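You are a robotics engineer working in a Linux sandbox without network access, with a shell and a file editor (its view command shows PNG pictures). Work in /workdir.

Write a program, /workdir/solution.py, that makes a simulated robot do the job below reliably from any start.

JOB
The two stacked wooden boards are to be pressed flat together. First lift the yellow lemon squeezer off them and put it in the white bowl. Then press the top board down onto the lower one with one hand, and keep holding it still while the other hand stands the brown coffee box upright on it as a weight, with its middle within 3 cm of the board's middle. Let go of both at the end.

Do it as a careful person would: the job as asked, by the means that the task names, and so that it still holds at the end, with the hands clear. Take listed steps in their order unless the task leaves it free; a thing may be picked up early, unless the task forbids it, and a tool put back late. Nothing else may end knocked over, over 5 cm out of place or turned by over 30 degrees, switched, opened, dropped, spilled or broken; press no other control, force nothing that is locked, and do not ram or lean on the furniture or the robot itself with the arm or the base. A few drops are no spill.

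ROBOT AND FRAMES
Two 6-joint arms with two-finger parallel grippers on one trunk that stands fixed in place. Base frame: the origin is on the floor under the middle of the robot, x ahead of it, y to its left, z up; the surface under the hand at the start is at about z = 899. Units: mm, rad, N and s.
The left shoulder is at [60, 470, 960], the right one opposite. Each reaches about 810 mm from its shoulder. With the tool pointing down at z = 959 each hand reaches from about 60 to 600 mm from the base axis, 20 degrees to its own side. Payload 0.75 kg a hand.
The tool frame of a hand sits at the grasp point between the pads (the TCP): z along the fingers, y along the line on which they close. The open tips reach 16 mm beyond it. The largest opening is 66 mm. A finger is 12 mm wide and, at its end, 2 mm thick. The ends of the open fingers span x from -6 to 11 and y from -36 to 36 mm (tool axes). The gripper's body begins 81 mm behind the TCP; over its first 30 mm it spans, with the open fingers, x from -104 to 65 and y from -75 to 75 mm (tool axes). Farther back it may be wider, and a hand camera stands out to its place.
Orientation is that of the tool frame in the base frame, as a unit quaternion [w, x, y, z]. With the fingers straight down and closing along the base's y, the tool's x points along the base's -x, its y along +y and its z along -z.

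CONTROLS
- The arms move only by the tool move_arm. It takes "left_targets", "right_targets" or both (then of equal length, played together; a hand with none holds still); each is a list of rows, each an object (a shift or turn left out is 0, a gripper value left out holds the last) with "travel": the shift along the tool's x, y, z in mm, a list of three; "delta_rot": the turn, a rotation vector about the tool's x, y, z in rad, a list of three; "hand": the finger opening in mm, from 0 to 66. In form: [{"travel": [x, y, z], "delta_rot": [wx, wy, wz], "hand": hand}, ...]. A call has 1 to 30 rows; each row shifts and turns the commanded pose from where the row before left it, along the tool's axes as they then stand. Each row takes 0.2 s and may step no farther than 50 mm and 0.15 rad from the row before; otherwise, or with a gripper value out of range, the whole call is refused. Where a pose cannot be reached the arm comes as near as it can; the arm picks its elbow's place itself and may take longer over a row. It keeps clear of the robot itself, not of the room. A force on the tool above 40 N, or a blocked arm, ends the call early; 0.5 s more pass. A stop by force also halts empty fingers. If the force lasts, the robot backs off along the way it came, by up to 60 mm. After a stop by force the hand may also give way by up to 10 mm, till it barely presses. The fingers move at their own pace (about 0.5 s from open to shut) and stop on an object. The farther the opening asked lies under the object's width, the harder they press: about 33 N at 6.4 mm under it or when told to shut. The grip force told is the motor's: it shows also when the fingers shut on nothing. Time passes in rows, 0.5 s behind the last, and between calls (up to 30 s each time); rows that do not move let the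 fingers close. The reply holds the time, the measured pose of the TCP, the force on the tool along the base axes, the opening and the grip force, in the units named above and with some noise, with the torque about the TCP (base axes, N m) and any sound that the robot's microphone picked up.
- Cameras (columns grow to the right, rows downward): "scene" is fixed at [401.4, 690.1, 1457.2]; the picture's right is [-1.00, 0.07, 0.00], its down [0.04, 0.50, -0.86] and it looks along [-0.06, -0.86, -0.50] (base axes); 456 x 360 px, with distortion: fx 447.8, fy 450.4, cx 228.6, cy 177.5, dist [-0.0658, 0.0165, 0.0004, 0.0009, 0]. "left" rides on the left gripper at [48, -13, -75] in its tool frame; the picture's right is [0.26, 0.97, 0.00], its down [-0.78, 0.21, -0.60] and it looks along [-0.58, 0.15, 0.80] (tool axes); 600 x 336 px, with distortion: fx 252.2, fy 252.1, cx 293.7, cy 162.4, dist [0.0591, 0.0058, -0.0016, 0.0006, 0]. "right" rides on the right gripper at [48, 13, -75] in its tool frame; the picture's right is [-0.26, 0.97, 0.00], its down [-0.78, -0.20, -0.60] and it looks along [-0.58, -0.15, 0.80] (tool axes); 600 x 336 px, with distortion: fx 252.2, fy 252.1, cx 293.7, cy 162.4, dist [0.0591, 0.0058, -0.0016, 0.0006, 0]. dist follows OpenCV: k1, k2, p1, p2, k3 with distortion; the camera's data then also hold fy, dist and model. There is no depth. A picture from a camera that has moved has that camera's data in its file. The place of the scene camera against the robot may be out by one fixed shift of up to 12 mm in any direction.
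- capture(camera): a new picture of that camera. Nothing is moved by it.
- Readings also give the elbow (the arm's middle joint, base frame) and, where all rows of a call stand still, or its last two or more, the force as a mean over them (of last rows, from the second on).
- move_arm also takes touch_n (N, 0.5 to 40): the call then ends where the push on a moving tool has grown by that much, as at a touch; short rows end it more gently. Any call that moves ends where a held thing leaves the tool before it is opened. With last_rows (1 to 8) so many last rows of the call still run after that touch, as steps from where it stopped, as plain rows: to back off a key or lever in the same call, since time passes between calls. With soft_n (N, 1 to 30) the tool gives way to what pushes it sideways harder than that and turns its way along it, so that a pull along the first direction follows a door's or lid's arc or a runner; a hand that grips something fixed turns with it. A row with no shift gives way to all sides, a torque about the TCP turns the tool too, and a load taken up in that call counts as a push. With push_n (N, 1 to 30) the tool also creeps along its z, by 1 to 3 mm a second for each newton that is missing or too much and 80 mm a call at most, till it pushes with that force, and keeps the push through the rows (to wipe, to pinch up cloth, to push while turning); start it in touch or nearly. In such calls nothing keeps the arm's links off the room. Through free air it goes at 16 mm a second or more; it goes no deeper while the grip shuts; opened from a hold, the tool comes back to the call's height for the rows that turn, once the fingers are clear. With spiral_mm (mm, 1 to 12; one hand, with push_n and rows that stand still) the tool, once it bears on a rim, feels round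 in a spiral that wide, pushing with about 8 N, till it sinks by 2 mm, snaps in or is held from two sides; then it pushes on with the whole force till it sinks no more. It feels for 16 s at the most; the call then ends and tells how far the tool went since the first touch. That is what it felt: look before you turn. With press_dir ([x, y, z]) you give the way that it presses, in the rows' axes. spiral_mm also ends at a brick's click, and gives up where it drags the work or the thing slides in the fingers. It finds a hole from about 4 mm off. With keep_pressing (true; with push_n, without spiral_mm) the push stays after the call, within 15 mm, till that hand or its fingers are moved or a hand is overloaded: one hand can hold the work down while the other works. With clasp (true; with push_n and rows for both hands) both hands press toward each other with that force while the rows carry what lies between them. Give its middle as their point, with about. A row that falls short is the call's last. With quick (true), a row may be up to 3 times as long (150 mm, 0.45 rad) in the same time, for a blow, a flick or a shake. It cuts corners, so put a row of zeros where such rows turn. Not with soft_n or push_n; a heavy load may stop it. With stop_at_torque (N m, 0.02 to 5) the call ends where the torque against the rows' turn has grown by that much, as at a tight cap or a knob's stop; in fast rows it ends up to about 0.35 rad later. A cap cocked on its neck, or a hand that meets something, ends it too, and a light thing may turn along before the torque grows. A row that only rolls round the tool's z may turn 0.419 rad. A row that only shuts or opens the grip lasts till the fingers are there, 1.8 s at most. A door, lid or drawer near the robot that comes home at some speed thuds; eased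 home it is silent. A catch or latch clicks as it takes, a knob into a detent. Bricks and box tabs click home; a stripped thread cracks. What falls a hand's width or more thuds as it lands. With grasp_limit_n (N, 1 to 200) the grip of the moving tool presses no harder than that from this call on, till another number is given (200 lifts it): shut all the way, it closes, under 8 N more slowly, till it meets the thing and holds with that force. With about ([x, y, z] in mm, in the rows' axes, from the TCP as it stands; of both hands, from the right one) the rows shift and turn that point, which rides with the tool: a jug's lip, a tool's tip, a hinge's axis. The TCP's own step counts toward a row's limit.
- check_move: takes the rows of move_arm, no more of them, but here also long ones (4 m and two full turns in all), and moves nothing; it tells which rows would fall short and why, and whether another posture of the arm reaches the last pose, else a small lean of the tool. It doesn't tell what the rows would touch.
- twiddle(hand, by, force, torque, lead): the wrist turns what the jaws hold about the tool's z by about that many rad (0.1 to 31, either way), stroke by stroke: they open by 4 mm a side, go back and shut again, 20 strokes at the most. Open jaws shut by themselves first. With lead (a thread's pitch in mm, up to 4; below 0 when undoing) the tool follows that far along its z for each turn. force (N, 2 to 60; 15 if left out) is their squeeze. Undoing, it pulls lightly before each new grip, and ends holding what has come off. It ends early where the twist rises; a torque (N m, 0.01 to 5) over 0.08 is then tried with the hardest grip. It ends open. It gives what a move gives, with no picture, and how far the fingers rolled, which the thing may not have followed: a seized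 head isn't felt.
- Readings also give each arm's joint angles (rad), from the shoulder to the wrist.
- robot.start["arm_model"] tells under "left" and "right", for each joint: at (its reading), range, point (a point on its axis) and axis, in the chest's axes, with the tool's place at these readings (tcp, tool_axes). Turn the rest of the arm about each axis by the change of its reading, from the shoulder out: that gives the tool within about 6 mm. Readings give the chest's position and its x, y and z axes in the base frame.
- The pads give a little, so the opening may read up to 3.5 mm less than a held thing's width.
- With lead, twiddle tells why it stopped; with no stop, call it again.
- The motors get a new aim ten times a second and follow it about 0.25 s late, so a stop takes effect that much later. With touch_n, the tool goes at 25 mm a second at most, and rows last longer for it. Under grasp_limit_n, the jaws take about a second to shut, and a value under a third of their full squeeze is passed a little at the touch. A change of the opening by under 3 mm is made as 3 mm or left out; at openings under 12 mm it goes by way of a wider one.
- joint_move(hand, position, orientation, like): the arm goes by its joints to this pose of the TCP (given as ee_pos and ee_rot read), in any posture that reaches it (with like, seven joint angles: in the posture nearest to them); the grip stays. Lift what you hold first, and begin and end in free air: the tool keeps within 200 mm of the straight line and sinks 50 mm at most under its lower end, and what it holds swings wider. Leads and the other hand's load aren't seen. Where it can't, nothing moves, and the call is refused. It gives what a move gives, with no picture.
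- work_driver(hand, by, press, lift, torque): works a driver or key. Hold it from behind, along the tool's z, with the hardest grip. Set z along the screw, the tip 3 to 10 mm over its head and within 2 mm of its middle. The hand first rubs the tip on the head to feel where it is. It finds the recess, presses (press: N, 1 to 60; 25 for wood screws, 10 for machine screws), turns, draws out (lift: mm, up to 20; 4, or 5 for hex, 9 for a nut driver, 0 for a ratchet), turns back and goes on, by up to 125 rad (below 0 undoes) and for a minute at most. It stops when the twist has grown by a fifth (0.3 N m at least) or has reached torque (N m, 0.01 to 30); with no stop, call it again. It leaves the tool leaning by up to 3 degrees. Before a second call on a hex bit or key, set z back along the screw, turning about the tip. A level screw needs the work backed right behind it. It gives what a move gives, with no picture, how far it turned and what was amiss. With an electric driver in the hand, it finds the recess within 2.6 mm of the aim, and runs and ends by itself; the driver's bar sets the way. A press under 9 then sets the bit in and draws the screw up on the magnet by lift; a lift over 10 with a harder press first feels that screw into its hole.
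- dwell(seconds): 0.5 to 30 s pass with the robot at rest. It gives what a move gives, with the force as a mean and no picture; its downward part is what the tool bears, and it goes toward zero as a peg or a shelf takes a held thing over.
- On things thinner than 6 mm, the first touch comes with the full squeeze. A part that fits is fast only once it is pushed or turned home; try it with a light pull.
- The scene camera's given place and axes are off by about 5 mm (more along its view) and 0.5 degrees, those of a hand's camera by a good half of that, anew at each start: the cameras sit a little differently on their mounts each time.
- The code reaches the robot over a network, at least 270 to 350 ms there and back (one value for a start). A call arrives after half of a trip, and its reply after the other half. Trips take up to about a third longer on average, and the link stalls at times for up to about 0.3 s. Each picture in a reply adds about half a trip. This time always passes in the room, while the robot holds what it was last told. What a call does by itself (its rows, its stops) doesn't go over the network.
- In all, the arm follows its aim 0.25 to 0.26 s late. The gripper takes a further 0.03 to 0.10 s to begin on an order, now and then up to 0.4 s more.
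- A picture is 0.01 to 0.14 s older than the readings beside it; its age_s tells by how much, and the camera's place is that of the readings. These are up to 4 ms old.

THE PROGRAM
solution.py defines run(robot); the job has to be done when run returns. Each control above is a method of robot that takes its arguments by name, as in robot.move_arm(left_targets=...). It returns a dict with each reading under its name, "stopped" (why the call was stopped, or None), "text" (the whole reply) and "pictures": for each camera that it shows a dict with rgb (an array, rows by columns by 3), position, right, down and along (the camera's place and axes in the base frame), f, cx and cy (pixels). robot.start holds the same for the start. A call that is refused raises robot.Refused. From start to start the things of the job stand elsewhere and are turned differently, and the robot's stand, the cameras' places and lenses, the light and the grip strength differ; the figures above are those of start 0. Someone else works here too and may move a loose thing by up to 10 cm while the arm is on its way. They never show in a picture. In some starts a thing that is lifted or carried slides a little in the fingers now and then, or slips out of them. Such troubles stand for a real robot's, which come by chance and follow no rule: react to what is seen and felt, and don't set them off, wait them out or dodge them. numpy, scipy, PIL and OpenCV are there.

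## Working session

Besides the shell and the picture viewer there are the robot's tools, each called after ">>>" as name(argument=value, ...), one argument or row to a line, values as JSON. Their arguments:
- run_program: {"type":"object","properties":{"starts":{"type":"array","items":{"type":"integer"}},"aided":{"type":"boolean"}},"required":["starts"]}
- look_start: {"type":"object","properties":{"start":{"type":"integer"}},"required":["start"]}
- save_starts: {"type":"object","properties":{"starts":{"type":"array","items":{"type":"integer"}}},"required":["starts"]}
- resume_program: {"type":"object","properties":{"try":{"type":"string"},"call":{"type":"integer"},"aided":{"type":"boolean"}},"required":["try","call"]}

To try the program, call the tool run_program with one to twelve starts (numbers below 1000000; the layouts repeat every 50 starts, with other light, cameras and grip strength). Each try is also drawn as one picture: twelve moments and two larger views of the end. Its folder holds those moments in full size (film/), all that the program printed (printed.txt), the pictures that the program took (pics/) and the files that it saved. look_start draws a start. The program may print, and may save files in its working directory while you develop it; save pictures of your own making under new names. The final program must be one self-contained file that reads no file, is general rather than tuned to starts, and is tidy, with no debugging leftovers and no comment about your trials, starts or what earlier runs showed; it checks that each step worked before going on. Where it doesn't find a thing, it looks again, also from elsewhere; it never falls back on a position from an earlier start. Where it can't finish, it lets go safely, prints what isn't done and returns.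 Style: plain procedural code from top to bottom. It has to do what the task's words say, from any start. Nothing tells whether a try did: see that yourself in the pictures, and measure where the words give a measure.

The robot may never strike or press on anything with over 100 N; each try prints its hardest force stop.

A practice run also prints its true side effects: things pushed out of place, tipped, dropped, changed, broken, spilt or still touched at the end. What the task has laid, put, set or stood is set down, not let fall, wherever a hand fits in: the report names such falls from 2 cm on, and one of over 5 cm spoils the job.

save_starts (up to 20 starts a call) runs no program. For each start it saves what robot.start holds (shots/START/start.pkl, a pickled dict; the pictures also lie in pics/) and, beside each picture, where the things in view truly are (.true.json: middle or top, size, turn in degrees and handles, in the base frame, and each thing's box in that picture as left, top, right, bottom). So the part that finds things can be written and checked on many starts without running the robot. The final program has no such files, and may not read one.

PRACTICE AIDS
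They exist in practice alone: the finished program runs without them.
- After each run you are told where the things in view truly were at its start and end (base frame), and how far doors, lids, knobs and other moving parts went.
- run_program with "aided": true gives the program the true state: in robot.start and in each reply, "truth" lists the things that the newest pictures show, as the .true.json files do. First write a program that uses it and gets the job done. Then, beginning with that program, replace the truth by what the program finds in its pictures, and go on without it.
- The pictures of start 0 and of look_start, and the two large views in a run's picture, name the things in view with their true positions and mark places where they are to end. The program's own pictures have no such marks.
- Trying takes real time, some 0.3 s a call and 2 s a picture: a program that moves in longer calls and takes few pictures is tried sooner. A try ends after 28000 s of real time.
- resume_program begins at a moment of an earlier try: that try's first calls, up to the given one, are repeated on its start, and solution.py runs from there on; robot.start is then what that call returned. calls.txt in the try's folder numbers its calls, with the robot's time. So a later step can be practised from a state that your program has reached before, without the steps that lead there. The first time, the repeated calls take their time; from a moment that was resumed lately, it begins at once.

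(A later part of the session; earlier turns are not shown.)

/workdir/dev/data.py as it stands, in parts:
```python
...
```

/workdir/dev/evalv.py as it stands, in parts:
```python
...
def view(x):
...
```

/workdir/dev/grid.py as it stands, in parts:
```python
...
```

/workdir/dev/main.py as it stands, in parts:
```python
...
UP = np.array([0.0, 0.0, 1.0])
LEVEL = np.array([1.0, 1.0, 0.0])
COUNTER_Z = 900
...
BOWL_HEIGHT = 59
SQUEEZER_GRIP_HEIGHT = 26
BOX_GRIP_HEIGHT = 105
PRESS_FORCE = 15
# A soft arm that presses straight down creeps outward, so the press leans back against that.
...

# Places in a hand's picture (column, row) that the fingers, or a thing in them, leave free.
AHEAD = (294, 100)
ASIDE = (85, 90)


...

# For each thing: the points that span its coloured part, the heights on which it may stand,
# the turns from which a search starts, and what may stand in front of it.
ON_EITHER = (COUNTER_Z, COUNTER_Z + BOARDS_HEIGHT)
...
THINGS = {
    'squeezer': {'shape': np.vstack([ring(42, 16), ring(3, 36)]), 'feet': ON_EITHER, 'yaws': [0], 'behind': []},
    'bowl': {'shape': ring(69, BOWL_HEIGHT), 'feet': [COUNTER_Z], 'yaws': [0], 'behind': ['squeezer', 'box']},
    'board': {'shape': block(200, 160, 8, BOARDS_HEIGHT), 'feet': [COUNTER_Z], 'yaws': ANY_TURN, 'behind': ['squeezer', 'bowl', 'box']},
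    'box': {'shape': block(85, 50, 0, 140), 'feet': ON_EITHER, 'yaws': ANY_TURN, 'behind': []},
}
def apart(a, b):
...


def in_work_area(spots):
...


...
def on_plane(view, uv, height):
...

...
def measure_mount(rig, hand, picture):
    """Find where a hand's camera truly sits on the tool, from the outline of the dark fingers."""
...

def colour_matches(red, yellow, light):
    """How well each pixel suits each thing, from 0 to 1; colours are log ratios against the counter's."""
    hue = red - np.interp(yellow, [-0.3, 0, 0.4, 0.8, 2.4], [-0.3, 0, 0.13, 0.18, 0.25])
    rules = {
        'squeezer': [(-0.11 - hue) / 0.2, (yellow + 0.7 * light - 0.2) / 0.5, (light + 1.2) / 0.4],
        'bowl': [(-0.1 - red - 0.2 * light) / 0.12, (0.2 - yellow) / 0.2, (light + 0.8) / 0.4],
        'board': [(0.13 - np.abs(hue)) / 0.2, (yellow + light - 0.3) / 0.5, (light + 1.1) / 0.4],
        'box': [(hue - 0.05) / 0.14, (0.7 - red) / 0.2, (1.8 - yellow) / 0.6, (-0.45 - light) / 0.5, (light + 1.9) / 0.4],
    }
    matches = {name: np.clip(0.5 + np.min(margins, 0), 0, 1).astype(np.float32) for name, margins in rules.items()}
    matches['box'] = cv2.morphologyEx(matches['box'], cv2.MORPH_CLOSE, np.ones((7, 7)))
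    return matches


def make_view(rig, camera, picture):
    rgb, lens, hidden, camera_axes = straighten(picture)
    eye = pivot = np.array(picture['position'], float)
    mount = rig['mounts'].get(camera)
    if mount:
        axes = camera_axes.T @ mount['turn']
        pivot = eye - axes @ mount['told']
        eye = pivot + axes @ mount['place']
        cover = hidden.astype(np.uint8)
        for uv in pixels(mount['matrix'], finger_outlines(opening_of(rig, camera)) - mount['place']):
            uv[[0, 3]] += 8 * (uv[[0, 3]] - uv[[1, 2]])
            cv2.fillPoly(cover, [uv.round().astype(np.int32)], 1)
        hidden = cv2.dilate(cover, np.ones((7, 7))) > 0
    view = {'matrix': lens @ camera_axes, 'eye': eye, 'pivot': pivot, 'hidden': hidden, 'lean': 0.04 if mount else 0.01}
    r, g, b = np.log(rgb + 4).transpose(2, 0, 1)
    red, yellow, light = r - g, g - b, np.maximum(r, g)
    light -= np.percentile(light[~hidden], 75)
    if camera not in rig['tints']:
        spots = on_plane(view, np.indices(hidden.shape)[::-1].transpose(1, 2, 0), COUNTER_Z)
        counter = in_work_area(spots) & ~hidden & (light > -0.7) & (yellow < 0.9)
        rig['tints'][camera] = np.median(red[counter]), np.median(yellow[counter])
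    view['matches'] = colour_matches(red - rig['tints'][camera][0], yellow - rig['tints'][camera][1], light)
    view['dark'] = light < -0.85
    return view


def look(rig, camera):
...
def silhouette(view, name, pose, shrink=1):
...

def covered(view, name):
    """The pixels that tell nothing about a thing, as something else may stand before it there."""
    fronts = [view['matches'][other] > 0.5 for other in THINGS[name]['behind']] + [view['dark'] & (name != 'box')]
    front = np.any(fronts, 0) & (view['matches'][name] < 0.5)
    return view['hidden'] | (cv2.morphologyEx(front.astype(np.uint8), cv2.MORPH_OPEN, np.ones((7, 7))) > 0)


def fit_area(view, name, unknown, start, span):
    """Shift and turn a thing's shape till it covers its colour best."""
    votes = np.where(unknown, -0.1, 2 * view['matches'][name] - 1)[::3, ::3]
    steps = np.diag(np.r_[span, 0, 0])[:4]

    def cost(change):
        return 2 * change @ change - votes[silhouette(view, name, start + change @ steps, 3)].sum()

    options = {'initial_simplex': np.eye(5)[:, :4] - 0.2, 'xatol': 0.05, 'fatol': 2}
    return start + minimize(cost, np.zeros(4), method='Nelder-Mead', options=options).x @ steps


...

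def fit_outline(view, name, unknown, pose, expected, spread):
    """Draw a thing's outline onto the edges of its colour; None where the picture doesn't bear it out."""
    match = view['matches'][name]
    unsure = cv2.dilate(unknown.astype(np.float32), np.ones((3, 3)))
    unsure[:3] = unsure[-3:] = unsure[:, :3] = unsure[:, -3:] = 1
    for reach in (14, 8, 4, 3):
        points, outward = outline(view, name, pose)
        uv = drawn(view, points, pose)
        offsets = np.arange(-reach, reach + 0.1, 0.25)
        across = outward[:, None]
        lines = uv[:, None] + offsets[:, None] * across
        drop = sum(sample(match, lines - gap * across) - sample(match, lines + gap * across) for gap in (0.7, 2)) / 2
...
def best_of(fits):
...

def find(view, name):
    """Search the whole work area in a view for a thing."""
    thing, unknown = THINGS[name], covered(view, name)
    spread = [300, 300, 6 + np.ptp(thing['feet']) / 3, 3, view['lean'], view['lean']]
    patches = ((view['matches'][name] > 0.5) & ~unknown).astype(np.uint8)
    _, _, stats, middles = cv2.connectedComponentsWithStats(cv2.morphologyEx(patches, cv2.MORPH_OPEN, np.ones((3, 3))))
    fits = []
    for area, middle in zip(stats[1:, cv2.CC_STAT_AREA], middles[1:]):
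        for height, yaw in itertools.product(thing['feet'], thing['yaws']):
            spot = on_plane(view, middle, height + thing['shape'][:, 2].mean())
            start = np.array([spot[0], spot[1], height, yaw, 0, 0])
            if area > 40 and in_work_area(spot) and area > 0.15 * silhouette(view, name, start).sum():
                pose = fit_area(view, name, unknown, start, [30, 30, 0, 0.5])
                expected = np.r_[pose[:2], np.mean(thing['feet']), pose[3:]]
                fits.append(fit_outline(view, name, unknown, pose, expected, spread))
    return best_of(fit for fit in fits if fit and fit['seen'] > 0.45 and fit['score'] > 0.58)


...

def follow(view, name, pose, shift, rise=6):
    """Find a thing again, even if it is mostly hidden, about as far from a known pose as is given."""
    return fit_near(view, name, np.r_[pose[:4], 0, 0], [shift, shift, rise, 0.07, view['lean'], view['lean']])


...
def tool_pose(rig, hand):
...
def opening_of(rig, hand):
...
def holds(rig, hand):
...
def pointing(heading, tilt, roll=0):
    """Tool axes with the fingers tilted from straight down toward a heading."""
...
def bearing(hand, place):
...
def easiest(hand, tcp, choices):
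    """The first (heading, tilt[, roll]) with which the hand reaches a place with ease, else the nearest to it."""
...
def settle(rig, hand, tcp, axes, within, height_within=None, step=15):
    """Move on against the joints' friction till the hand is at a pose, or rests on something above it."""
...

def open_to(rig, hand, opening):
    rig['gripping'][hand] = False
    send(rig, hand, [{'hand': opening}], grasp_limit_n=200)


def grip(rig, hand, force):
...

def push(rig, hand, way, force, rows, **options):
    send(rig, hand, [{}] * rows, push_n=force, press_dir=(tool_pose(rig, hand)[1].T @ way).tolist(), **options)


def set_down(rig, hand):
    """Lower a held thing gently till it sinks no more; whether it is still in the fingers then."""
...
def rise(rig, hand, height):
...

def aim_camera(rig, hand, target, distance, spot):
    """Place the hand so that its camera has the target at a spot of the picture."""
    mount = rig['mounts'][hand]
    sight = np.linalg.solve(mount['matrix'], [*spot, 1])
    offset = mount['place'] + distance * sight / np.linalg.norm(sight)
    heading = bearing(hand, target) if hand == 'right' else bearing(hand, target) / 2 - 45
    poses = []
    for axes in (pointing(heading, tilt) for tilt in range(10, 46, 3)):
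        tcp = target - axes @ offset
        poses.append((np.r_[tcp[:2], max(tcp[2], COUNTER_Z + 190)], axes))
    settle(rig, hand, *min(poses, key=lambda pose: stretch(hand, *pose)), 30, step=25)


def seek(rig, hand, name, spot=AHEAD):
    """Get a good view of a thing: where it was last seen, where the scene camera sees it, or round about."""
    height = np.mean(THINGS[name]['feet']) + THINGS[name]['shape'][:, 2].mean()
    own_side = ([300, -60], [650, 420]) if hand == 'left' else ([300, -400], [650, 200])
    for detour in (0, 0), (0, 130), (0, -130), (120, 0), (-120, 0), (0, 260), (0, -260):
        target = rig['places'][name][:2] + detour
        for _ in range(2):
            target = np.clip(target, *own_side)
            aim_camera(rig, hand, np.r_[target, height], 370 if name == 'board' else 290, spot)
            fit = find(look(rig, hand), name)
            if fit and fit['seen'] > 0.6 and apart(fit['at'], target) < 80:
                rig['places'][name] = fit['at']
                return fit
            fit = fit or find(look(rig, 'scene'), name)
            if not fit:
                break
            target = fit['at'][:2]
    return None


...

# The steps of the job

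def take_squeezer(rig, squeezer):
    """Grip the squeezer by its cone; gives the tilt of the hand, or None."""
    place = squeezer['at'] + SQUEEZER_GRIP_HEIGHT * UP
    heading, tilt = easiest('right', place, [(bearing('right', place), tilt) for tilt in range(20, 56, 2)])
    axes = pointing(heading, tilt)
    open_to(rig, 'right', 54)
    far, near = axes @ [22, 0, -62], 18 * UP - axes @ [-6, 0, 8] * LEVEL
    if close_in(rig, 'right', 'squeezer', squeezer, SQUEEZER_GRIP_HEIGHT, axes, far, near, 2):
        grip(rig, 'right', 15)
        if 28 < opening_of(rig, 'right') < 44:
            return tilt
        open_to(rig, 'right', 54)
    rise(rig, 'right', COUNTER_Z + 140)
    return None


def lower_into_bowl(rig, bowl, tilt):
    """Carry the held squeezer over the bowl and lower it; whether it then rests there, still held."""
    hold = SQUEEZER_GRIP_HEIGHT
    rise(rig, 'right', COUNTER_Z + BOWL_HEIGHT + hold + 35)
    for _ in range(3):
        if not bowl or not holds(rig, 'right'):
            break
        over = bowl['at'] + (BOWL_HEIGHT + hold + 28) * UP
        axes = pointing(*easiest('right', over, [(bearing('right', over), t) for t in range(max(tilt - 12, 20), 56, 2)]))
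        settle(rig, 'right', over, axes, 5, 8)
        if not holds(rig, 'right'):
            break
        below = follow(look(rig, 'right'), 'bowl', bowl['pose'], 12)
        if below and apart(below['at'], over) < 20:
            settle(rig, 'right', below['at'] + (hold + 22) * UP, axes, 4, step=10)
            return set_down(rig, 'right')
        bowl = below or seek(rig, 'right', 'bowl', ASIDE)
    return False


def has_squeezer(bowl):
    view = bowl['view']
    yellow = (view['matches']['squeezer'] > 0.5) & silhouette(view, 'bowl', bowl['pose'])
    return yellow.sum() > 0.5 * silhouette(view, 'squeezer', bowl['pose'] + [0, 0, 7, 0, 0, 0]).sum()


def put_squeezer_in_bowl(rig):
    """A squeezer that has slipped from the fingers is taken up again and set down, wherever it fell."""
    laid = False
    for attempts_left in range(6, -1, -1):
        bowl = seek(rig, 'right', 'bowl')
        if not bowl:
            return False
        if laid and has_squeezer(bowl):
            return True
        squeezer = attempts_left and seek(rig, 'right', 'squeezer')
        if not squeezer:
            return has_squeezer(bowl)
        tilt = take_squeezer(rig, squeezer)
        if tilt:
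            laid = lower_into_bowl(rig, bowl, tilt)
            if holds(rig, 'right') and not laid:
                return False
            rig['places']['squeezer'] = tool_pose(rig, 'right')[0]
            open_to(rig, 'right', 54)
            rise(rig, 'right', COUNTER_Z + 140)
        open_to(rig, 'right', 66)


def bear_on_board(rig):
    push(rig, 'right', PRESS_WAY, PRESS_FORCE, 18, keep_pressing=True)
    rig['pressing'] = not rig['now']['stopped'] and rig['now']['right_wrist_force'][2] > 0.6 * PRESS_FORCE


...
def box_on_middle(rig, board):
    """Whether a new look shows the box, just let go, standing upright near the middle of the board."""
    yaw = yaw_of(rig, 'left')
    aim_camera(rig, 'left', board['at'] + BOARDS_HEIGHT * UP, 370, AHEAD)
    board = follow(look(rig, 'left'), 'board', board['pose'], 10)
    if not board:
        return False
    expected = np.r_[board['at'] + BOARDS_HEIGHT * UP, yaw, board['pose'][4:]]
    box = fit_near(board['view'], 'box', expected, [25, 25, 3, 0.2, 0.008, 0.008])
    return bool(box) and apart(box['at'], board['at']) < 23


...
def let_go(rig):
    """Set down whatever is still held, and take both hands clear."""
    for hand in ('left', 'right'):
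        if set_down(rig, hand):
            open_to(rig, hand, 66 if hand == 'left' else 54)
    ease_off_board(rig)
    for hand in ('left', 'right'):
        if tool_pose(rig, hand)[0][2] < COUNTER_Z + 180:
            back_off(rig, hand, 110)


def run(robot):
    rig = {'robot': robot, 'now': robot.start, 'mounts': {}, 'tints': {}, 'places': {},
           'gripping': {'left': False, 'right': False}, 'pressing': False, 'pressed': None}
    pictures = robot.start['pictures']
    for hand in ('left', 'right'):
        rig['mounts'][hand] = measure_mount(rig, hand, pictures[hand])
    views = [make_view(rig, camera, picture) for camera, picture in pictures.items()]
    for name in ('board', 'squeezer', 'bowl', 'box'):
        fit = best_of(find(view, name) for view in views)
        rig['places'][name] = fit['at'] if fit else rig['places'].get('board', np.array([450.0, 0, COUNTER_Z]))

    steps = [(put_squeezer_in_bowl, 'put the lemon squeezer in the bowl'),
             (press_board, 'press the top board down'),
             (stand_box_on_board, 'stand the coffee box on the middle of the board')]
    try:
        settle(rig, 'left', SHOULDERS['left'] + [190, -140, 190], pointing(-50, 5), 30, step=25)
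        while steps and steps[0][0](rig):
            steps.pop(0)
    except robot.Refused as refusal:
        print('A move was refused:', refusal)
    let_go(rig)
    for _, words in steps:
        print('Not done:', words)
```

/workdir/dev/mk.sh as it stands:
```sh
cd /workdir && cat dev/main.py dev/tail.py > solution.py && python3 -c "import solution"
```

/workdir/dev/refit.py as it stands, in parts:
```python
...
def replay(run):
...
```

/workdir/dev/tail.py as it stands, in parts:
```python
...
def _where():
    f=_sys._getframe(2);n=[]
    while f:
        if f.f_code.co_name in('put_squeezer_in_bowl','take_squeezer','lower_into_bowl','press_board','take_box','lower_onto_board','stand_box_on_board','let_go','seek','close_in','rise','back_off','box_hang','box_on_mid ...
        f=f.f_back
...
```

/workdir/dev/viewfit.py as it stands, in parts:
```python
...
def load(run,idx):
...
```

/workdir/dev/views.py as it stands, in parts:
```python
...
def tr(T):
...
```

View /workdir/dev/t.png

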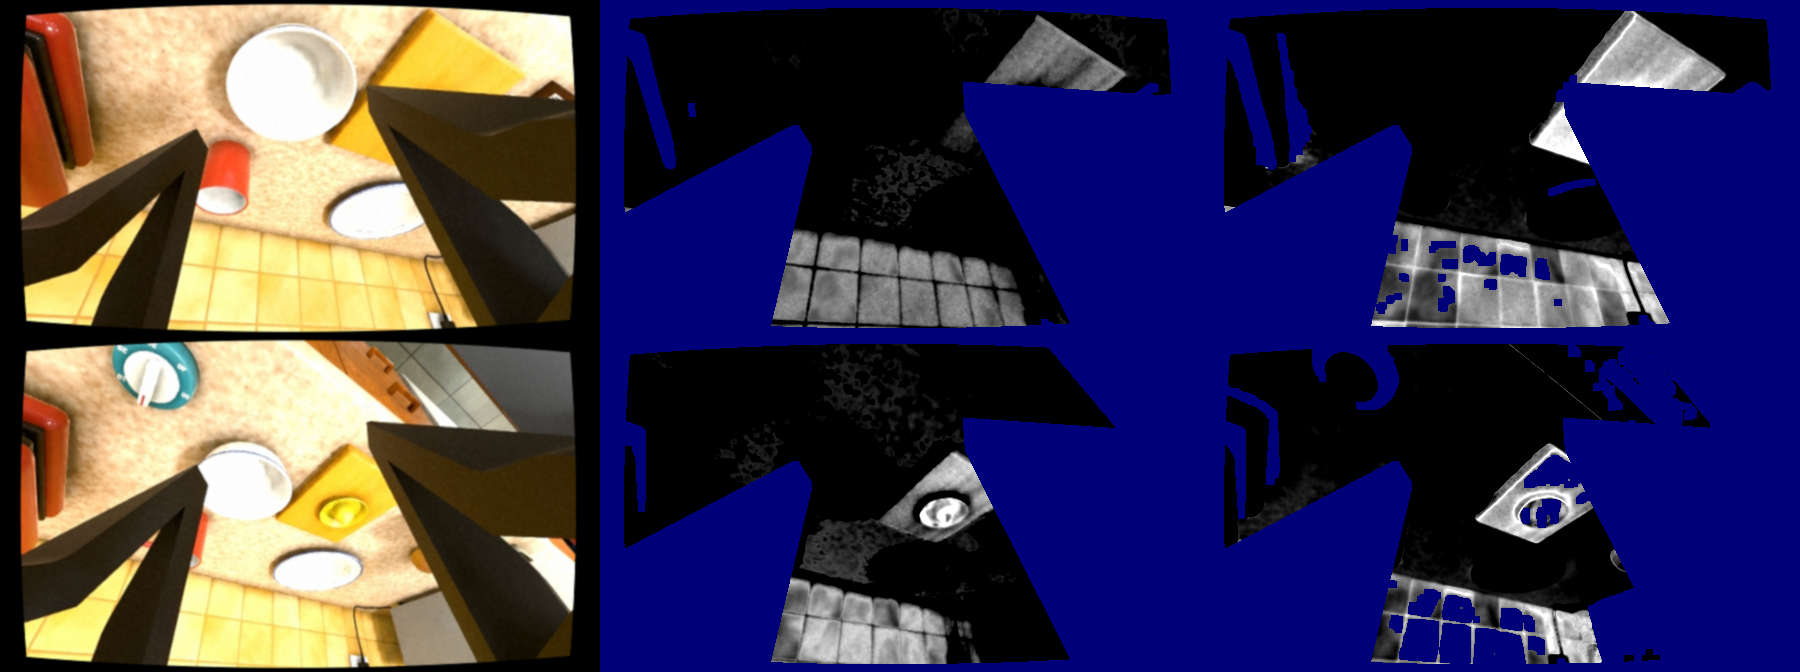

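```bash
cd /workdir && export OMP_NUM_THREADS=1 OPENBLAS_NUM_THREADS=1 && cut -c1-170 runs/013_start100/trace.txt | sed -n 14,200p | sed 's/ box\[.*//; s/<put_squeezer_in_bowl//; s/<take_squeezer//' | head -64
```

```text
2   mv r t7 seek:418:494 [316, -182, 1129] F[11, 14, 10] w66.0   
3 cap right seek:419:494 squeezer[440, 50, 942] t0
3     find bowl at [ 396 -142  900] yaw 8 lean [ 0.6 -1.7] seen 0.97 score 0.92 err [ -1 -11   0]
4   mv r t10 seek:418:499 [342, -48, 1108] F[-10, -17, -10] w66.0   
5 cap right seek:419:499 squeezer[440, 50, 942] t0
5     find squeezer at [444  44 920] yaw -18 lean [ 0.4 -1. ] seen 1.00 score 0.96 err [ 4 -6 -4]
6   mv r t12 take_squeezer:453:502 [342, -46, 1108] F[-10, -14, -9] w54.0   
7   mv r t14 close_in:435:455 [416, 9, 995] F[-2, -2, 4] w54.0   
8 cap right close_in:436:455 squeezer[493, 80, 942] t0
8     follow squeezer at [479  57 932] yaw -18 lean [ 1.1 -0.7] seen 0.73 score 0.43 shift [34.6 13.6 12.7] err [-14 -23   8]
9   mv r t17 close_in:435:455 [450, 17, 997] F[-17, -20, -7] w54.0   
10 cap right close_in:436:455 squeezer[493, 80, 942] t0
10     follow squeezer at [485  74 926] yaw -18 lean [-0.3 -1.8] seen 0.84 score 0.61 shift [ 5.6 16.8 -6.6] err [-8 -6  2]
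11   mv r t19 close_in:435:455 [474, 51, 978] F[-9, -12, -1] w54.0   
12   mv r t20 close_in:435:455 [474, 52, 977] F[-6, -9, 2] w54.0   
13   mv r t21 close_in:435:455 [474, 53, 976] F[-4, -6, 2] w54.0   
14   mv r t22 close_in:435:455 [474, 54, 974] F[-4, -6, 2] w54.0   
15   mv r t23 close_in:435:455 [474, 54, 974] F[-2, -4, 3] w54.0   
16   mv r t24 close_in:435:455 [474, 55, 973] F[-2, -4, 4] w54.0   
17   mv r t26 close_in:435:455 [473, 55, 972] F[-2, -4, 3] w54.0   
18   mv r t27 close_in:435:455 [473, 56, 972] F[-2, -4, 3] w54.0   
19   mv r t28 close_in:435:455 [473, 56, 971] F[-2, -4, 4] w54.0   
20 cap right close_in:436:455 squeezer[493, 80, 942] t0
20     follow squeezer at [492  80 922] yaw -18 lean [-0.2 -0.2] seen 0.79 score 0.79 shift [ 7.3  6.1 -3.2] err [-1  0 -2]
21   mv r t30 close_in:435:455 [473, 56, 971] F[-1, -4, 4] w54.0   
22   mv r t31 close_in:435:455 [473, 57, 970] F[-2, -3, 3] w54.0   
23   mv r t32 close_in:435:455 [473, 57, 970] F[-1, -2, 4] w54.0   
24   mv r t33 close_in:435:455 [473, 57, 970] F[-2, -2, 4] w54.0   
25   mv r t34 close_in:435:455 [473, 57, 970] F[-1, -2, 5] w54.0   
26   mv r t35 close_in:435:455 [474, 58, 969] F[-2, -2, 4] w54.0   
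27   mv r t36 close_in:435:455 [474, 58, 969] F[-2, -2, 5] w54.0   
28   mv r t37 close_in:435:455 [475, 58, 969] F[-1, -2, 4] w54.0   
29   mv r t38 close_in:435:455 [475, 58, 968] F[-1, -1, 4] w54.0   
30 cap right close_in:436:455 squeezer[493, 80, 942] t0
30     follow squeezer at [492  81 922] yaw -18 lean [ 0.1 -0.4] seen 0.76 score 0.81 shift [ 0.3  0.5 -0.7] err [-1  1 -2]
31   mv r t40 close_in:442:455 [475, 59, 967] F[-1, -2, 4] w54.0   
32   mv r t41 close_in:442:455 [476, 60, 966] F[-1, -1, 4] w54.0   
33   mv r t42 close_in:442:455 [476, 60, 966] F[0, -2, 5] w54.0   
34   mv r t43 close_in:442:455 [476, 60, 964] F[0, -2, 5] w54.0   
35   mv r t44 close_in:442:455 [476, 61, 962] F[-2, -2, 5] w54.0   
36   mv r t46 close_in:442:455 [476, 62, 960] F[-1, -1, 5] w54.0   
37   mv r t47 close_in:442:455 [476, 62, 960] F[-1, -2, 5] w54.0   
38   mv r t48 close_in:442:455 [477, 62, 959] F[-2, -2, 4] w54.0   
39   mv r t49 close_in:442:455 [477, 63, 959] F[-1, -2, 3] w54.0   
40   mv r t52 take_squeezer:456:502 [478, 65, 947] F[6, 6, -1] w0.0  STOP stopped in row 1 (right hand): the held thing left the tool; the commanded 
41   mv r t54 take_squeezer:459:502 [477, 64, 954] F[-5, -6, 1] w54.3   
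42   mv r t55 rise:387:460 [476, 62, 957] F[-3, -4, -1] w54.3   
43   mv r t56 rise:387:460 [474, 60, 963] F[-3, -3, -2] w54.3   
44   mv r t58 rise:387:460 [474, 60, 969] F[-2, -2, 0] w54.3   
45   mv r t59 rise:387:460 [473, 59, 970] F[-1, -1, -1] w54.3   
46   mv r t60 rise:387:460 [473, 58, 970] F[0, 0, -2] w54.3   
47   mv r t61 rise:387:460 [472, 58, 969] F[0, 0, -5] w54.3   
48   mv r t62 rise:387:460 [472, 57, 969] F[0, 1, -6] w54.3   
49   mv r t63 rise:387:460 [471, 57, 970] F[1, 2, -7] w54.3   
50   mv r t64 rise:387:460 [472, 56, 971] F[1, 2, -6] w54.3   
51   mv r t65 put_squeezer_in_bowl:510 [472, 56, 971] F[1, 3, -7] w66.0   
52   mv r t69 seek:418:494 [319, -190, 1143] F[12, 13, 8] w66.0   
53 cap right seek:419:494 squeezer[483, 70, 942] t0
53     find bowl at [ 396 -142  900] yaw -30 lean [ 0.4 -1.6] seen 1.00 score 0.93 err [ -1 -11   0]
54   mv r t72 seek:418:499 [390, -28, 1099] F[-12, -18, -11] w66.0   
55 cap right seek:419:499 squeezer[483, 70, 942] t0
55     find squeezer at [485  65 919] yaw 7 lean [ 0.6 -1. ] seen 1.00 score 0.97 err [ 2 -5 -5]
56   mv r t74 take_squeezer:453:502 [390, -26, 1099] F[-9, -15, -7] w54.0   
57   mv r t77 close_in:435:455 [450, 26, 983] F[2, 3, 7] w54.0   
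```

```bash
cd /workdir && cp dev/main.py dev/main_v2.py && python3 - <<'E'
s=open('dev/main.py').read()
def rep(a,b,n=1):
    global s
    assert s.count(a)==n,(a,s.count(a))
    s=s.replace(a,b)
rep('''# For each thing: the points that span its coloured part, the heights on which it may stand,
# the turns from which a search starts, and what may stand in front of it.''','''# For each thing: the points that span its coloured part, the heights on which it may stand,
# the turns from which a search starts, and the groups of things that may stand in front of it.''')
rep("""'yaws': [0], 'behind': []},""","""'yaws': [0], 'fronts': [[], ['bowl']]},""")
rep("""'behind': ['squeezer', 'box']},""","""'fronts': [['squeezer', 'box']]},""")
rep("""'behind': ['squeezer', 'bowl', 'box']},""","""'fronts': [['squeezer', 'bowl', 'box']]},""")
rep("""ANY_TURN, 'behind': []},""","""ANY_TURN, 'fronts': [[]]},""")
rep('''def colour_matches(red, yellow, light):
    """How well each pixel suits each thing, from 0 to 1; colours are log ratios against the counter's."""''','''def colour_margins(red, yellow, light):
    """By how much each pixel suits each thing (above 0) or doesn't; colours are log ratios against the counter's."""''')
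rep("""[(-0.1 - red - 0.2 * light) / 0.12,""","""[(-0.1 - 0.6 * red - 0.4 * yellow - 0.2 * light) / 0.12,""")
rep("""    matches = {name: np.clip(0.5 + np.min(margins, 0), 0, 1).astype(np.float32) for name, margins in rules.items()}
    matches['box'] = cv2.morphologyEx(matches['box'], cv2.MORPH_CLOSE, np.ones((7, 7)))
    return matches""","""    margins = {name: np.min(rule, 0).astype(np.float32) for name, rule in rules.items()}
    margins['box'] = cv2.morphologyEx(margins['box'], cv2.MORPH_CLOSE, np.ones((7, 7)))
    return margins""")
rep("view['matches'] = colour_matches(","view['margins'] = colour_margins(")
a=s.index("def covered(view, name):");b=s.index("def fit_area(")
s=s[:a]+'''def readings(view, name):
    """Ways to read a view for a thing: its colour as it is, looser and stricter, since glare shifts it.

    Each has the match of the pixels, from 0 to 1, and those that tell nothing, as something may stand in front.
    """
    for slack, others in itertools.product((0, 0.4, -0.4), THINGS[name]['fronts']):
        match = np.clip(0.5 + view['margins'][name] + slack, 0, 1)
        fronts = [view['margins'][other] > 0 for other in others] + [view['dark'] & (name != 'box')]
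        front = cv2.morphologyEx((np.any(fronts, 0) & (match < 0.5)).astype(np.uint8), cv2.MORPH_OPEN, np.ones((7, 7)))
        yield dict(view, match=match, unknown=view['hidden'] | (front > 0))


'''+s[b:]
rep("def fit_area(view, name, unknown, start, span):","def fit_area(view, name, start, span):")
rep("votes = np.where(unknown, -0.1, 2 * view['matches'][name] - 1)[::3, ::3]","votes = np.where(view['unknown'], -0.1, 2 * view['match'] - 1)[::3, ::3]")
rep("def fit_outline(view, name, unknown, pose, expected, spread):","def fit_outline(view, name, pose, expected, spread):")
rep("    match = view['matches'][name]\n","    match, unknown = view['match'], view['unknown']\n")
a=s.index("def find(view, name):");b=s.index("def follow(")
s=s[:a]+'''def best_reading(view, name, fits_in):
    """The best fit from the readings of a view, which are tried in turn till one is convincing."""
    best = None
    for reading in readings(view, name):
        best = best_of([best, *fits_in(reading)])
        if best and best['score'] > 0.75 * np.sqrt(best['seen']):
            break
    return best


def fits_on_patches(view, name):
    thing = THINGS[name]
    spread = [300, 300, 6 + np.ptp(thing['feet']) / 3, 3, view['lean'], view['lean']]
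    patches = ((view['match'] > 0.5) & ~view['unknown']).astype(np.uint8)
    _, _, stats, middles = cv2.connectedComponentsWithStats(cv2.morphologyEx(patches, cv2.MORPH_OPEN, np.ones((3, 3))))
    for area, middle in zip(stats[1:, cv2.CC_STAT_AREA], middles[1:]):
        for height, yaw in itertools.product(thing['feet'], thing['yaws']):
            spot = on_plane(view, middle, height + thing['shape'][:, 2].mean())
            start = np.array([spot[0], spot[1], height, yaw, 0, 0])
            if area > 40 and in_work_area(spot) and area > 0.15 * silhouette(view, name, start).sum():
                pose = fit_area(view, name, start, [30, 30, 0, 0.5])
                fit = fit_outline(view, name, pose, np.r_[pose[:2], np.mean(thing['feet']), pose[3:]], spread)
                if fit and fit['seen'] > 0.45 and fit['score'] > 0.58:
                    yield fit


def find(view, name):
    """Search the whole work area in a view for a thing."""
    return best_reading(view, name, lambda reading: fits_on_patches(reading, name))


def fit_near(view, name, expected, spread):
    def fits_in(reading):
        starts = expected, fit_area(reading, name, expected, spread[:4])
        return [fit_outline(reading, name, start, expected, spread) for start in starts]

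    return best_reading(view, name, fits_in)


'''+s[b:]
rep("yellow = (view['matches']['squeezer'] > 0.5) &","yellow = (view['margins']['squeezer'] > 0) &")
open('dev/main.py','w').write(s)
E
cat > dev/regress2.py <<'E'
# old against new finder on all logged calls; and searches for all things in all pictures (false finds)
import sys,glob,pickle,time,json,numpy as np,cv2
sys.path.insert(0,'dev')
import main as M, main_v2 as O
from refit import replay
from views import tr
from multiprocessing import Pool
cv2.setNumThreads(1)
def err(f,t): return None if not f else round(float(M.apart(f['at'],t['centre'])))
def job(run):
    out=[];F=pickle.load(open(run+'/fits.pkl','rb'));T={}
    for i,w,c,rig,p,r in replay(run):
        T.update(tr(r['truth']))
        if i>75 and '013' in run: break
        vn,vo=M.make_view(rig,c,p),O.make_view(rig,c,p)
        for j,fn,nm,a,k,pose in F:
            if j==i and nm in T:
                t0=time.process_time();fnew=getattr(M,fn)(vn,nm,*a,**k);dt=time.process_time()-t0;fo=getattr(O,fn)(vo,nm,*a,**k)
                out.append((run[5:],i,c,fn,nm,err(fo,T[nm]),err(fnew,T[nm]),fnew and round(fnew['score'],2),fnew and round(fnew['seen'],2),T[nm]['tilt'],dt))
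    return out
if __name__=='__main__':
    with Pool(2) as P: o=sum(P.map(job,sorted(sum([glob.glob(a) for a in sys.argv[1:]],[])),1),[])
    for x in o:
        if x[5] is None or x[6] is None or abs(x[5]-x[6])>4: print(*x[:-1])
    print(len(o),'time',np.percentile([x[-1] for x in o],[50,90,100]))
E
export OMP_NUM_THREADS=1 OPENBLAS_NUM_THREADS=1; time python3 dev/regress2.py 'runs/01[013]*'
```

```text
010_start12 8 right follow squeezer 10 1 0.67 0.82 0
010_start13 60 left find box 32 9 0.82 1.0 0
010_start14 49 left follow box None None None None 1
010_start14 51 left follow box None 12 0.05 0.08 1
010_start14 53 left follow box None 4 0.18 0.19 2
010_start14 55 left follow box None None None None 0
011_start55 8 right follow squeezer 9 1 0.72 0.94 0
011_start59 44 left follow box None None None None 2
011_start59 49 left follow box None None None None 3
011_start59 52 left follow box None None None None 4
011_start68 46 left follow box None 3 0.29 0.19 1
011_start68 48 left follow box None None None None 0
011_start68 51 left follow box None None None None 1
013_start100 61 right follow squeezer None None None None 0
013_start100 73 right follow squeezer None None None None 0
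013_start102 24 right find squeezer None None None None 0
013_start102 27 right find squeezer None 4 0.72 0.63 0
013_start102 30 right find squeezer None None None None 0
013_start102 33 right find squeezer None 3 0.73 0.62 0
013_start102 36 right find squeezer None 8 0.64 0.55 0
013_start102 39 right find squeezer None 3 0.73 0.62 0
013_start102 42 right find squeezer None 4 0.71 0.6 0
013_start102 45 right find squeezer None 3 0.73 0.62 0
013_start102 48 right find squeezer None None None None 0
013_start102 51 right find squeezer None 3 0.74 0.62 0
013_start102 54 right find squeezer None None None None 0
013_start102 57 right find squeezer None 3 0.71 0.59 0
013_start102 60 right find squeezer None None None None 0
013_start102 63 right find squeezer None 3 0.71 0.61 0
013_start104 26 right find squeezer None None None None 47
013_start104 27 scene find squeezer None None None None 47
013_start104 29 right find squeezer None None None None 47
013_start104 30 scene find squeezer None None None None 47
013_start104 32 right find squeezer None None None None 47
013_start104 33 scene find squeezer None None None None 47
013_start104 35 right find squeezer None None None None 47
013_start104 36 scene find squeezer None None None None 47
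013_start104 38 right find squeezer None None None None 47
013_start104 39 scene find squeezer None None None None 47
013_start104 41 right find squeezer None None None None 47
013_start104 42 scene find squeezer None None None None 47
013_start104 44 right find squeezer None None None None 47
013_start104 45 scene find squeezer None None None None 47
013_start106 48 right find bowl None None None None 0
013_start106 49 scene find bowl 18 27 0.82 1.0 0
013_start106 51 right find bowl None 251 0.59 0.49 0
013_start106 54 right find bowl None None None None 0
013_start106 55 scene find bowl 17 25 0.77 0.98 0
013_start106 57 right find bowl None 251 0.61 0.51 0
013_start106 58 scene find bowl 18 26 0.83 0.98 0
013_start106 60 right find bowl None None None None 0
013_start106 63 right find bowl None None None None 0
013_start106 66 right find bowl None None None None 0
013_start106 69 right find bowl None 256 0.59 0.45 0
013_start106 70 scene find bowl 18 26 0.8 0.96 0
013_start106 72 right find bowl None 229 0.62 1.0 0
013_start106 75 right find bowl None 252 0.6 0.47 0
013_start107 26 right find bowl 5 10 0.9 1.0 0
013_start107 28 right find squeezer None None None None 149
013_start107 29 scene find squeezer None None None None 149
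013_start107 31 right find squeezer None None None None 149
013_start107 32 scene find squeezer None None None None 149
013_start107 34 right find squeezer None None None None 149
013_start107 35 scene find squeezer None None None None 149
013_start107 39 right find squeezer None None None None 149
013_start107 40 scene find squeezer None None None None 149
013_start107 42 right find squeezer None None None None 149
013_start107 43 scene find squeezer None None None None 149
013_start107 45 right find squeezer None None None None 149
013_start107 46 scene find squeezer None None None None 149
013_start107 48 right find squeezer None None None None 149
013_start107 49 scene find squeezer None None None None 149
013_start110 3 right find bowl None 16 0.93 0.99 0
013_start110 6 right find bowl None 16 0.93 0.98 0
013_start110 9 right find bowl None 15 0.68 0.49 0
013_start110 12 right find bowl None 16 0.93 0.97 0
013_start110 15 right find bowl None None None None 0
013_start110 18 right find bowl None 17 0.93 0.95 0
013_start110 21 right find bowl None None None None 0
013_start110 24 right find bowl None 15 0.92 0.95 0
013_start110 27 right find bowl None 187 0.64 1.0 0
013_start110 30 right find bowl None 17 0.93 1.0 0
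013_start110 33 right find bowl None 257 0.64 0.72 0
013_start110 36 right find bowl None 14 0.92 0.98 0
013_start110 39 right find bowl None None None None 0
013_start110 40 scene find bowl None None None None 0
013_start111 21 right find bowl None 10 0.91 1.0 0
013_start111 43 right find bowl None 12 0.82 0.99 0
013_start111 44 scene find bowl 14 None None None 0
013_start111 46 right find bowl 8 13 0.83 1.0 0
013_start111 65 right find bowl 7 12 0.81 0.99 0
520 time [0.10254576 0.36586301 1.32791751]
real	1m32.205s
user	2m39.658s
sys	0m1.006s
```

```bash
cd /workdir && export OMP_NUM_THREADS=1 OPENBLAS_NUM_THREADS=1 && cat > dev/bowlshape.py <<'E'
import sys,glob,pickle,json,numpy as np,cv2
sys.path.insert(0,'dev')
import main as M
from refit import replay
from views import tr
from multiprocessing import Pool
cv2.setNumThreads(1)
R=M.ring
SH={'rim':R(69,59),'b44/59':np.vstack([R(69,59),R(62,44)]),'b30/55':np.vstack([R(69,59),R(63,44),R(55,30)]),'full':np.vstack([R(69,59),R(63,44),R(55,30),R(44,14)]),'full2':np.vstack([R(69,59),R(65,44),R(58,28),R(46,12),R(32,2)])}
def one(view,t):
    o=[]
    for k,s in SH.items():
        M.THINGS['bowl']['shape']=s
        f=M.follow(view,'bowl',np.array([*t['centre'][:2],900,0.]),15)
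        o.append([f['score']/np.sqrt(f['seen']),*(f['at']-[*t['centre'][:2],900])] if f else [np.nan]*4)
    return o
def job(d):
    out=[]
    if 'shots' in d:
        S=pickle.load(open(d+'/start.pkl','rb'));rig={'now':S,'mounts':{},'tints':{}}
        T=tr([t for f in glob.glob(d+'/pics/*.true.json') for t in json.load(open(f))['things']])
        out.append(('scene',one(M.make_view(rig,'scene',S['pictures']['scene']),T['bowl'])))
    else:
        F=pickle.load(open(d+'/fits.pkl','rb'))
        for i,w,c,rig,p,r in replay(d):
            for j,fn,nm,a,k,pose in F:
                if j==i and nm=='bowl' and c=='right' and i<45 and 'bowl' in tr(r['truth']): out.append((fn,one(M.make_view(rig,c,p),tr(r['truth'])['bowl'])))
    return out
with Pool(2) as P: o=sum(P.map(job,glob.glob('shots/2??')+glob.glob('runs/00[78]*')+glob.glob('runs/01[013]*'),1),[])
np.set_printoptions(precision=2,suppress=True,linewidth=200)
for g in('scene','find','follow'):
    X=np.array([x for k,x in o if k==g])
    for i,k in enumerate(SH): print(g,len(X),k,'fail',np.isnan(X[:,i,0]).sum(),'q',np.nanpercentile(X[:,i,0],[5,50]),'mean',np.nanmean(X[:,i,1:],0),'std',np.nanstd(X[:,i,1:],0))
E
time python3 dev/bowlshape.py
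```

```text
scene 40 rim fail 0 q [0.69 0.85] mean [-2.02 -2.67  1.26] std [6.15 9.18 1.43]
scene 40 b44/59 fail 0 q [0.76 0.85] mean [-1.46 -2.93  1.27] std [5.93 7.22 1.34]
scene 40 b30/55 fail 0 q [0.73 0.84] mean [-0.95 -3.08  1.05] std [5.98 6.11 1.4 ]
scene 40 full fail 0 q [0.66 0.84] mean [-1.06 -2.79  1.08] std [5.93 6.5  1.39]
scene 40 full2 fail 1 q [0.75 0.84] mean [-0.53 -1.87  0.86] std [5.93 5.88 1.61]
find 89 rim fail 1 q [0.76 0.93] mean [-7.58 -5.38  2.24] std [3.1  5.43 2.4 ]
find 89 b44/59 fail 1 q [0.75 0.93] mean [-7.5  -5.24  2.26] std [3.12 5.37 2.36]
find 89 b30/55 fail 1 q [0.75 0.93] mean [-7.49 -5.25  2.29] std [3.22 5.43 2.33]
find 89 full fail 1 q [0.75 0.93] mean [-7.41 -5.22  2.29] std [3.18 5.37 2.33]
find 89 full2 fail 1 q [0.76 0.93] mean [-5.88 -4.45  3.06] std [3.27 5.33 2.4 ]
follow 30 rim fail 0 q [0.76 0.83] mean [-2.29 -1.01 -0.82] std [3.24 4.06 3.21]
follow 30 b44/59 fail 0 q [0.76 0.83] mean [-2.29 -1.01 -0.82] std [3.24 4.06 3.21]
follow 30 b30/55 fail 0 q [0.76 0.83] mean [-2.29 -1.01 -0.82] std [3.24 4.06 3.21]
follow 30 full fail 0 q [0.76 0.83] mean [-2.29 -1.01 -0.82] std [3.24 4.06 3.21]
follow 30 full2 fail 0 q [0.76 0.83] mean [-2.29 -1.01 -0.82] std [3.24 4.06 3.21]
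real	0m40.064s
user	1m6.658s
sys	0m1.708s
```

```bash
cd /workdir && export OMP_NUM_THREADS=1 OPENBLAS_NUM_THREADS=1 && sed -i "s/'bowl': {'shape': ring(69, BOWL_HEIGHT), /'bowl': {'shape': np.vstack([ring(69, BOWL_HEIGHT), ring(53, 22)]), /" dev/main.py && cat > dev/falsefind.py <<'E'
import sys,glob,pickle,json,numpy as np,cv2
sys.path.insert(0,'dev')
import main as M
from refit import replay
from views import tr
from multiprocessing import Pool
cv2.setNumThreads(1)
def one(tag,c,view,T,asked):
    o=[]
    for n in T:
        f=M.find(view,n)
        if f:
            th=M.THINGS[n];strain=np.linalg.norm([(f['at'][2]-np.mean(th['feet']))/(6+np.ptp(th['feet'])/3),*f['pose'][4:]/view['lean']])
            o.append((tag,c,n,M.apart(f['at'],T[n]['centre']),f['score'],f['seen'],strain,n in asked))
    return o
def job(d):
    out=[]
    if 'shots' in d:
        S=pickle.load(open(d+'/start.pkl','rb'));rig={'now':S,'mounts':{},'tints':{}}
        for h in('left','right'): rig['mounts'][h]=M.measure_mount(rig,h,S['pictures'][h])
        T=tr([t for f in glob.glob(d+'/pics/*.true.json') for t in json.load(open(f))['things']])
        for c,p in S['pictures'].items(): out+=one(d,c,M.make_view(rig,c,p),T,T)
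    else:
        F=pickle.load(open(d+'/fits.pkl','rb'));T=tr(pickle.load(open(d+'/log.pkl','rb'))[0][1]['truth'])
        for i,w,c,rig,p,r in replay(d):
            T.update(tr(r['truth']))
            if 'seek' in w and i<76: out+=one('%s:%d'%(d[5:],i),c,M.make_view(rig,c,p),T,[nm for j,fn,nm,a,k,pose in F if j==i])
    return out
if __name__=='__main__':
    with Pool(2) as P: o=sum(P.map(job,glob.glob('shots/2??')+glob.glob('shots/1[01]?')+glob.glob('runs/01[013]*'),1),[])
    pickle.dump(o,open('dev/ff.pkl','wb'))
    np.set_printoptions(precision=2,suppress=True,linewidth=200)
    for n in M.THINGS:
        for hand in(0,1):
            X=np.array([x[3:7] for x in o if x[2]==n and x[3]<45 and x[7] and (x[1]!='scene')==hand])
            print(n,'hand' if hand else 'scene',len(X),'score',np.percentile(X[:,1],[0,2,10]),'strain',np.percentile(X[:,3],[90,98,100]))
    for x in o:
        if x[3]>=45: print(*x[:3],np.array(x[3:7]),x[7])
E
time python3 dev/falsefind.py
```

```text
squeezer scene 74 score [0.67 0.8  0.82] strain [0.29 0.4  0.55]
squeezer hand 68 score [0.59 0.63 0.67] strain [1.07 1.56 1.65]
bowl scene 82 score [0.59 0.62 0.7 ] strain [0.87 1.06 1.17]
bowl hand 127 score [0.68 0.73 0.77] strain [1.29 1.87 2.06]
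board scene 60 score [0.7  0.73 0.75] strain [0.69 0.88 1.01]
board hand 136 score [0.58 0.6  0.67] strain [1.49 1.87 2.85]
box scene 50 score [0.59 0.65 0.75] strain [1.01 1.23 1.61]
box hand 80 score [0.63 0.67 0.73] strain [1.87 2.15 2.43]
shots/100 scene box [715.43   0.62   0.83   0.06] True
010_start6:50 left squeezer [74.81  0.76  1.    0.39] False
013_start106:49 scene squeezer [165.15   0.59   0.69   0.11] False
013_start106:51 right bowl [323.72   0.6    0.54   0.47] True
013_start106:55 scene squeezer [195.32   0.67   0.69   0.01] False
013_start106:58 scene squeezer [153.     0.59   0.63   0.1 ] False
013_start106:61 scene squeezer [136.99   0.59   0.55   0.09] False
013_start106:64 scene squeezer [164.     0.65   0.57   0.08] False
013_start106:67 scene squeezer [163.25   0.66   0.62   0.06] False
013_start106:69 right bowl [330.77   0.59   0.52   0.34] True
013_start106:75 right bowl [324.92   0.59   0.52   0.42] True
010_start17:5 right bowl [261.68   0.59   1.     0.77] False
010_start17:39 left bowl [49.5   0.64  1.    0.58] False
010_start12:38 left squeezer [59.29  0.72  1.    0.4 ] False
real	5m35.221s
user	9m40.827s
sys	0m2.013s
```

```bash
cd /workdir && export OMP_NUM_THREADS=1 OPENBLAS_NUM_THREADS=1 && python3 - <<'E'
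import pickle,numpy as np
np.set_printoptions(precision=2,suppress=True,linewidth=200)
o=pickle.load(open('dev/ff.pkl','rb'))
for n in('squeezer','bowl','board','box'):
  for hand in(0,1):
    X=np.array([x[4]/np.sqrt(x[5]) for x in o if x[2]==n and x[3]<45 and x[7] and (x[1]!='scene')==hand]);print(n,hand,np.sort(X)[:7])
s=open('dev/main.py').read()
def rep(a,b,n=1):
    global s
    assert s.count(a)==n,(a,s.count(a))
    s=s.replace(a,b)
def between(a,b,new):
    global s
    i=s.index(a);j=s.index(b,i);s=s[:i]+new+s[j:]
rep('''# Places in a hand's picture (column, row) that the fingers, or a thing in them, leave free.
AHEAD = (294, 100)
ASIDE = (85, 90)
''','''# A place in a hand's picture (column, row) that the fingers leave free.
AHEAD = (294, 100)
''')
rep("BOX_GRIP_HEIGHT = 105\n","SQUEEZER_CARRY_Z = COUNTER_Z + BOWL_HEIGHT + SQUEEZER_GRIP_HEIGHT + 30\nBOX_GRIP_HEIGHT = 105\n")
rep('''def aim_camera(rig, hand, target, distance, spot):
    """Place the hand so that its camera has the target at a spot of the picture."""''','''def aim_camera(rig, hand, target, distance):
    """Place the hand so that its camera has the target in free view."""''')
rep("[*spot, 1]","[*AHEAD, 1]")
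rep("370, AHEAD)","370)")
between("def seek(","# The steps of the job",'''def seek(rig, hand, name):
    """Get a good view of a thing: where it was last seen, where the scene camera sees it, or round about."""
    height = np.mean(THINGS[name]['feet']) + THINGS[name]['shape'][:, 2].mean()
    own_side = ([300, -60], [650, 420]) if hand == 'left' else ([300, -400], [650, 200])
    for detour in (0, 0), (0, 0), (70, 0), (0, 70), (0, -70), (-70, 0), (0, 200), (0, -200), (0, 0):
        believed = rig['places'][name]
        aim_camera(rig, hand, np.r_[np.clip(believed[:2] + detour, *own_side), height], 370 if name == 'board' else 290)
        fit = find(look(rig, hand), name)
        confirmed = fit and fit['seen'] > 0.6 and apart(fit['at'], believed) < 80
        if not confirmed:
            fit = best_of([fit, find(look(rig, 'scene'), name)])
        if fit:
            rig['places'][name] = fit['at']
        if confirmed:
            return fit
    return None


def close_in(rig, hand, name, fit, height, axes, far, near, play):
    """Bring the open fingers round a thing, measuring it anew from two stand-offs; False if it has moved."""
    planned = fit['at']
    for stand_off, within, height_within, shift in ((far, 8, 15, 15), (near, 3, 6, 5)):
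        for _ in range(3):
            aimed = fit['at']
            settle(rig, hand, aimed + height * UP + stand_off, axes, within, height_within)
            fit = follow(look(rig, hand), name, fit['pose'], shift, rise=0.7 * shift)
            if not fit:
                return False
            rig['places'][name] = fit['at']
            if apart(fit['at'], planned) > 28:
                return False
            if apart(fit['at'], aimed) < shift + 3:
                break
    settle(rig, hand, fit['at'] + height * UP, axes, play, step=8)
    return apart(tool_pose(rig, hand)[0], fit['at']) < 3 * play


''')
rep('''def open_to(rig''','''def carry(rig, hand, *goal, **options):
    """Settle with a held thing; whether it is still in the fingers."""
    if holds(rig, hand):
        settle(rig, hand, *goal, **options)
    return holds(rig, hand)


def open_to(rig''')
rep('''def push(rig''','''def release(rig, hand):
    """Open no wider than it takes to let go: spread in the squeezer's dish, the fingers would wedge there."""
    open_to(rig, hand, 66 if hand == 'left' else min(opening_of(rig, hand) + 8, 66))


def push(rig''')
between("def take_squeezer(","def has_squeezer(",'''def take_squeezer(rig, squeezer):
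    """Grip the squeezer by its cone; gives the tilt of the hand, or None."""
    place = squeezer['at'] + SQUEEZER_GRIP_HEIGHT * UP
    heading, tilt = easiest('right', place, [(bearing('right', place), tilt) for tilt in range(20, 56, 2)])
    axes = pointing(heading, tilt)
    open_to(rig, 'right', 52)
    far, near = axes @ [22, 0, -62], 18 * UP - axes @ [-6, 0, 8] * LEVEL
    if close_in(rig, 'right', 'squeezer', squeezer, SQUEEZER_GRIP_HEIGHT, axes, far, near, 2):
        grip(rig, 'right', 15)
        if holds(rig, 'right') and 28 < opening_of(rig, 'right') < 44:
            return tilt
    return None


def lower_into_bowl(rig, bowl, tilt):
    """Carry the held squeezer over the bowl and lower it; whether it then rests on the bottom, still held.

    The load hides most of the bowl. So a doubt about its place counts, unless a free look has cleared it before.
    """
    over = np.r_[bowl['at'][:2], SQUEEZER_CARRY_Z]
    axes = pointing(*easiest('right', over, [(bearing('right', over), t) for t in range(max(tilt - 12, 20), 56, 2)]))
    rise(rig, 'right', SQUEEZER_CARRY_Z + 5)
    if not carry(rig, 'right', over, axes, 5, 8):
        return False
    below = follow(look(rig, 'right'), 'bowl', bowl['pose'], 12)
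    if not below or apart(below['at'], over) > 20:
        if all(apart(over, doubted) > 12 for doubted in rig['doubts']):
            rig['doubts'].append(over)
            return False
        below = bowl
    bottom = below['at'] + (SQUEEZER_GRIP_HEIGHT + 7) * UP
    carry(rig, 'right', bottom + 15 * UP, axes, 4, step=10)
    return set_down(rig, 'right') and tool_pose(rig, 'right')[0][2] < bottom[2] + 18


def put_back(rig, tcp, axes):
    """Set the squeezer, if it is still held, down where it was taken up."""
    rise(rig, 'right', SQUEEZER_CARRY_Z - 10)
    carry(rig, 'right', np.r_[tcp[:2], SQUEEZER_CARRY_Z], axes, 5, 8)
    carry(rig, 'right', tcp + 15 * UP, axes, 4, step=10)
    set_down(rig, 'right')


''')
between("        tilt = take_squeezer(rig, squeezer)","def bear_on_board(",'''        tilt = take_squeezer(rig, squeezer)
        if tilt:
            taken = tool_pose(rig, 'right')
            laid = lower_into_bowl(rig, bowl, tilt)
            if not laid:
                put_back(rig, *taken)
            rig['places']['squeezer'] = tool_pose(rig, 'right')[0]
        if rig['gripping']['right']:
            release(rig, 'right')
        rise(rig, 'right', COUNTER_Z + 140)
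        open_to(rig, 'right', 66)


''')
rep("            open_to(rig, hand, 66 if hand == 'left' else 54)","            release(rig, hand)")
rep("'places': {},\n","'places': {}, 'doubts': [],\n")
rep("if fit and fit['seen'] > 0.45 and fit['score'] > 0.58:","if fit and fit['seen'] > 0.45 and fit['score'] > max(0.58, 0.66 * np.sqrt(fit['seen'])):")
open('dev/main.py','w').write(s)
t=open('dev/tail.py').read()
t=t.replace("'set_down')","'set_down','put_back')");open('dev/tail.py','w').write(t)
E
cat dev/mk.sh; sh dev/mk.sh; python3 -m pyflakes dev/main.py 2>/dev/null | head; python3 - <<'E'
import sys;sys.path.insert(0,'/workdir/dev')
import main as M,numpy as np
from viewfit import load
rig,c,p,r,v=load('/workdir/runs/013_start111',80)
f=M.follow(v,'bowl',np.array([411,-179,902,0.]),12);print(f and (f['at'],f['score'],f['seen']))
E
```

```text
squeezer 0 [0.77 0.79 0.8  0.8  0.82 0.82 0.82]
squeezer 1 [0.85 0.86 0.89 0.9  0.91 0.92 0.92]
bowl 0 [0.59 0.66 0.67 0.67 0.68 0.71 0.72]
bowl 1 [0.75 0.75 0.75 0.76 0.76 0.76 0.77]
board 0 [0.81 0.83 0.84 0.84 0.85 0.85 0.85]
board 1 [0.8  0.81 0.82 0.82 0.83 0.85 0.86]
box 0 [0.65 0.65 0.66 0.67 0.72 0.75 0.76]
box 1 [0.78 0.8  0.8  0.81 0.82 0.82 0.83]
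cd /workdir && cat dev/main.py dev/tail.py > solution.py && python3 -c "import solution"
(array([ 414.71073789, -178.09780545,  900.96013349]), np.float64(0.2911746210006819), np.float64(0.14985590778097982))
```

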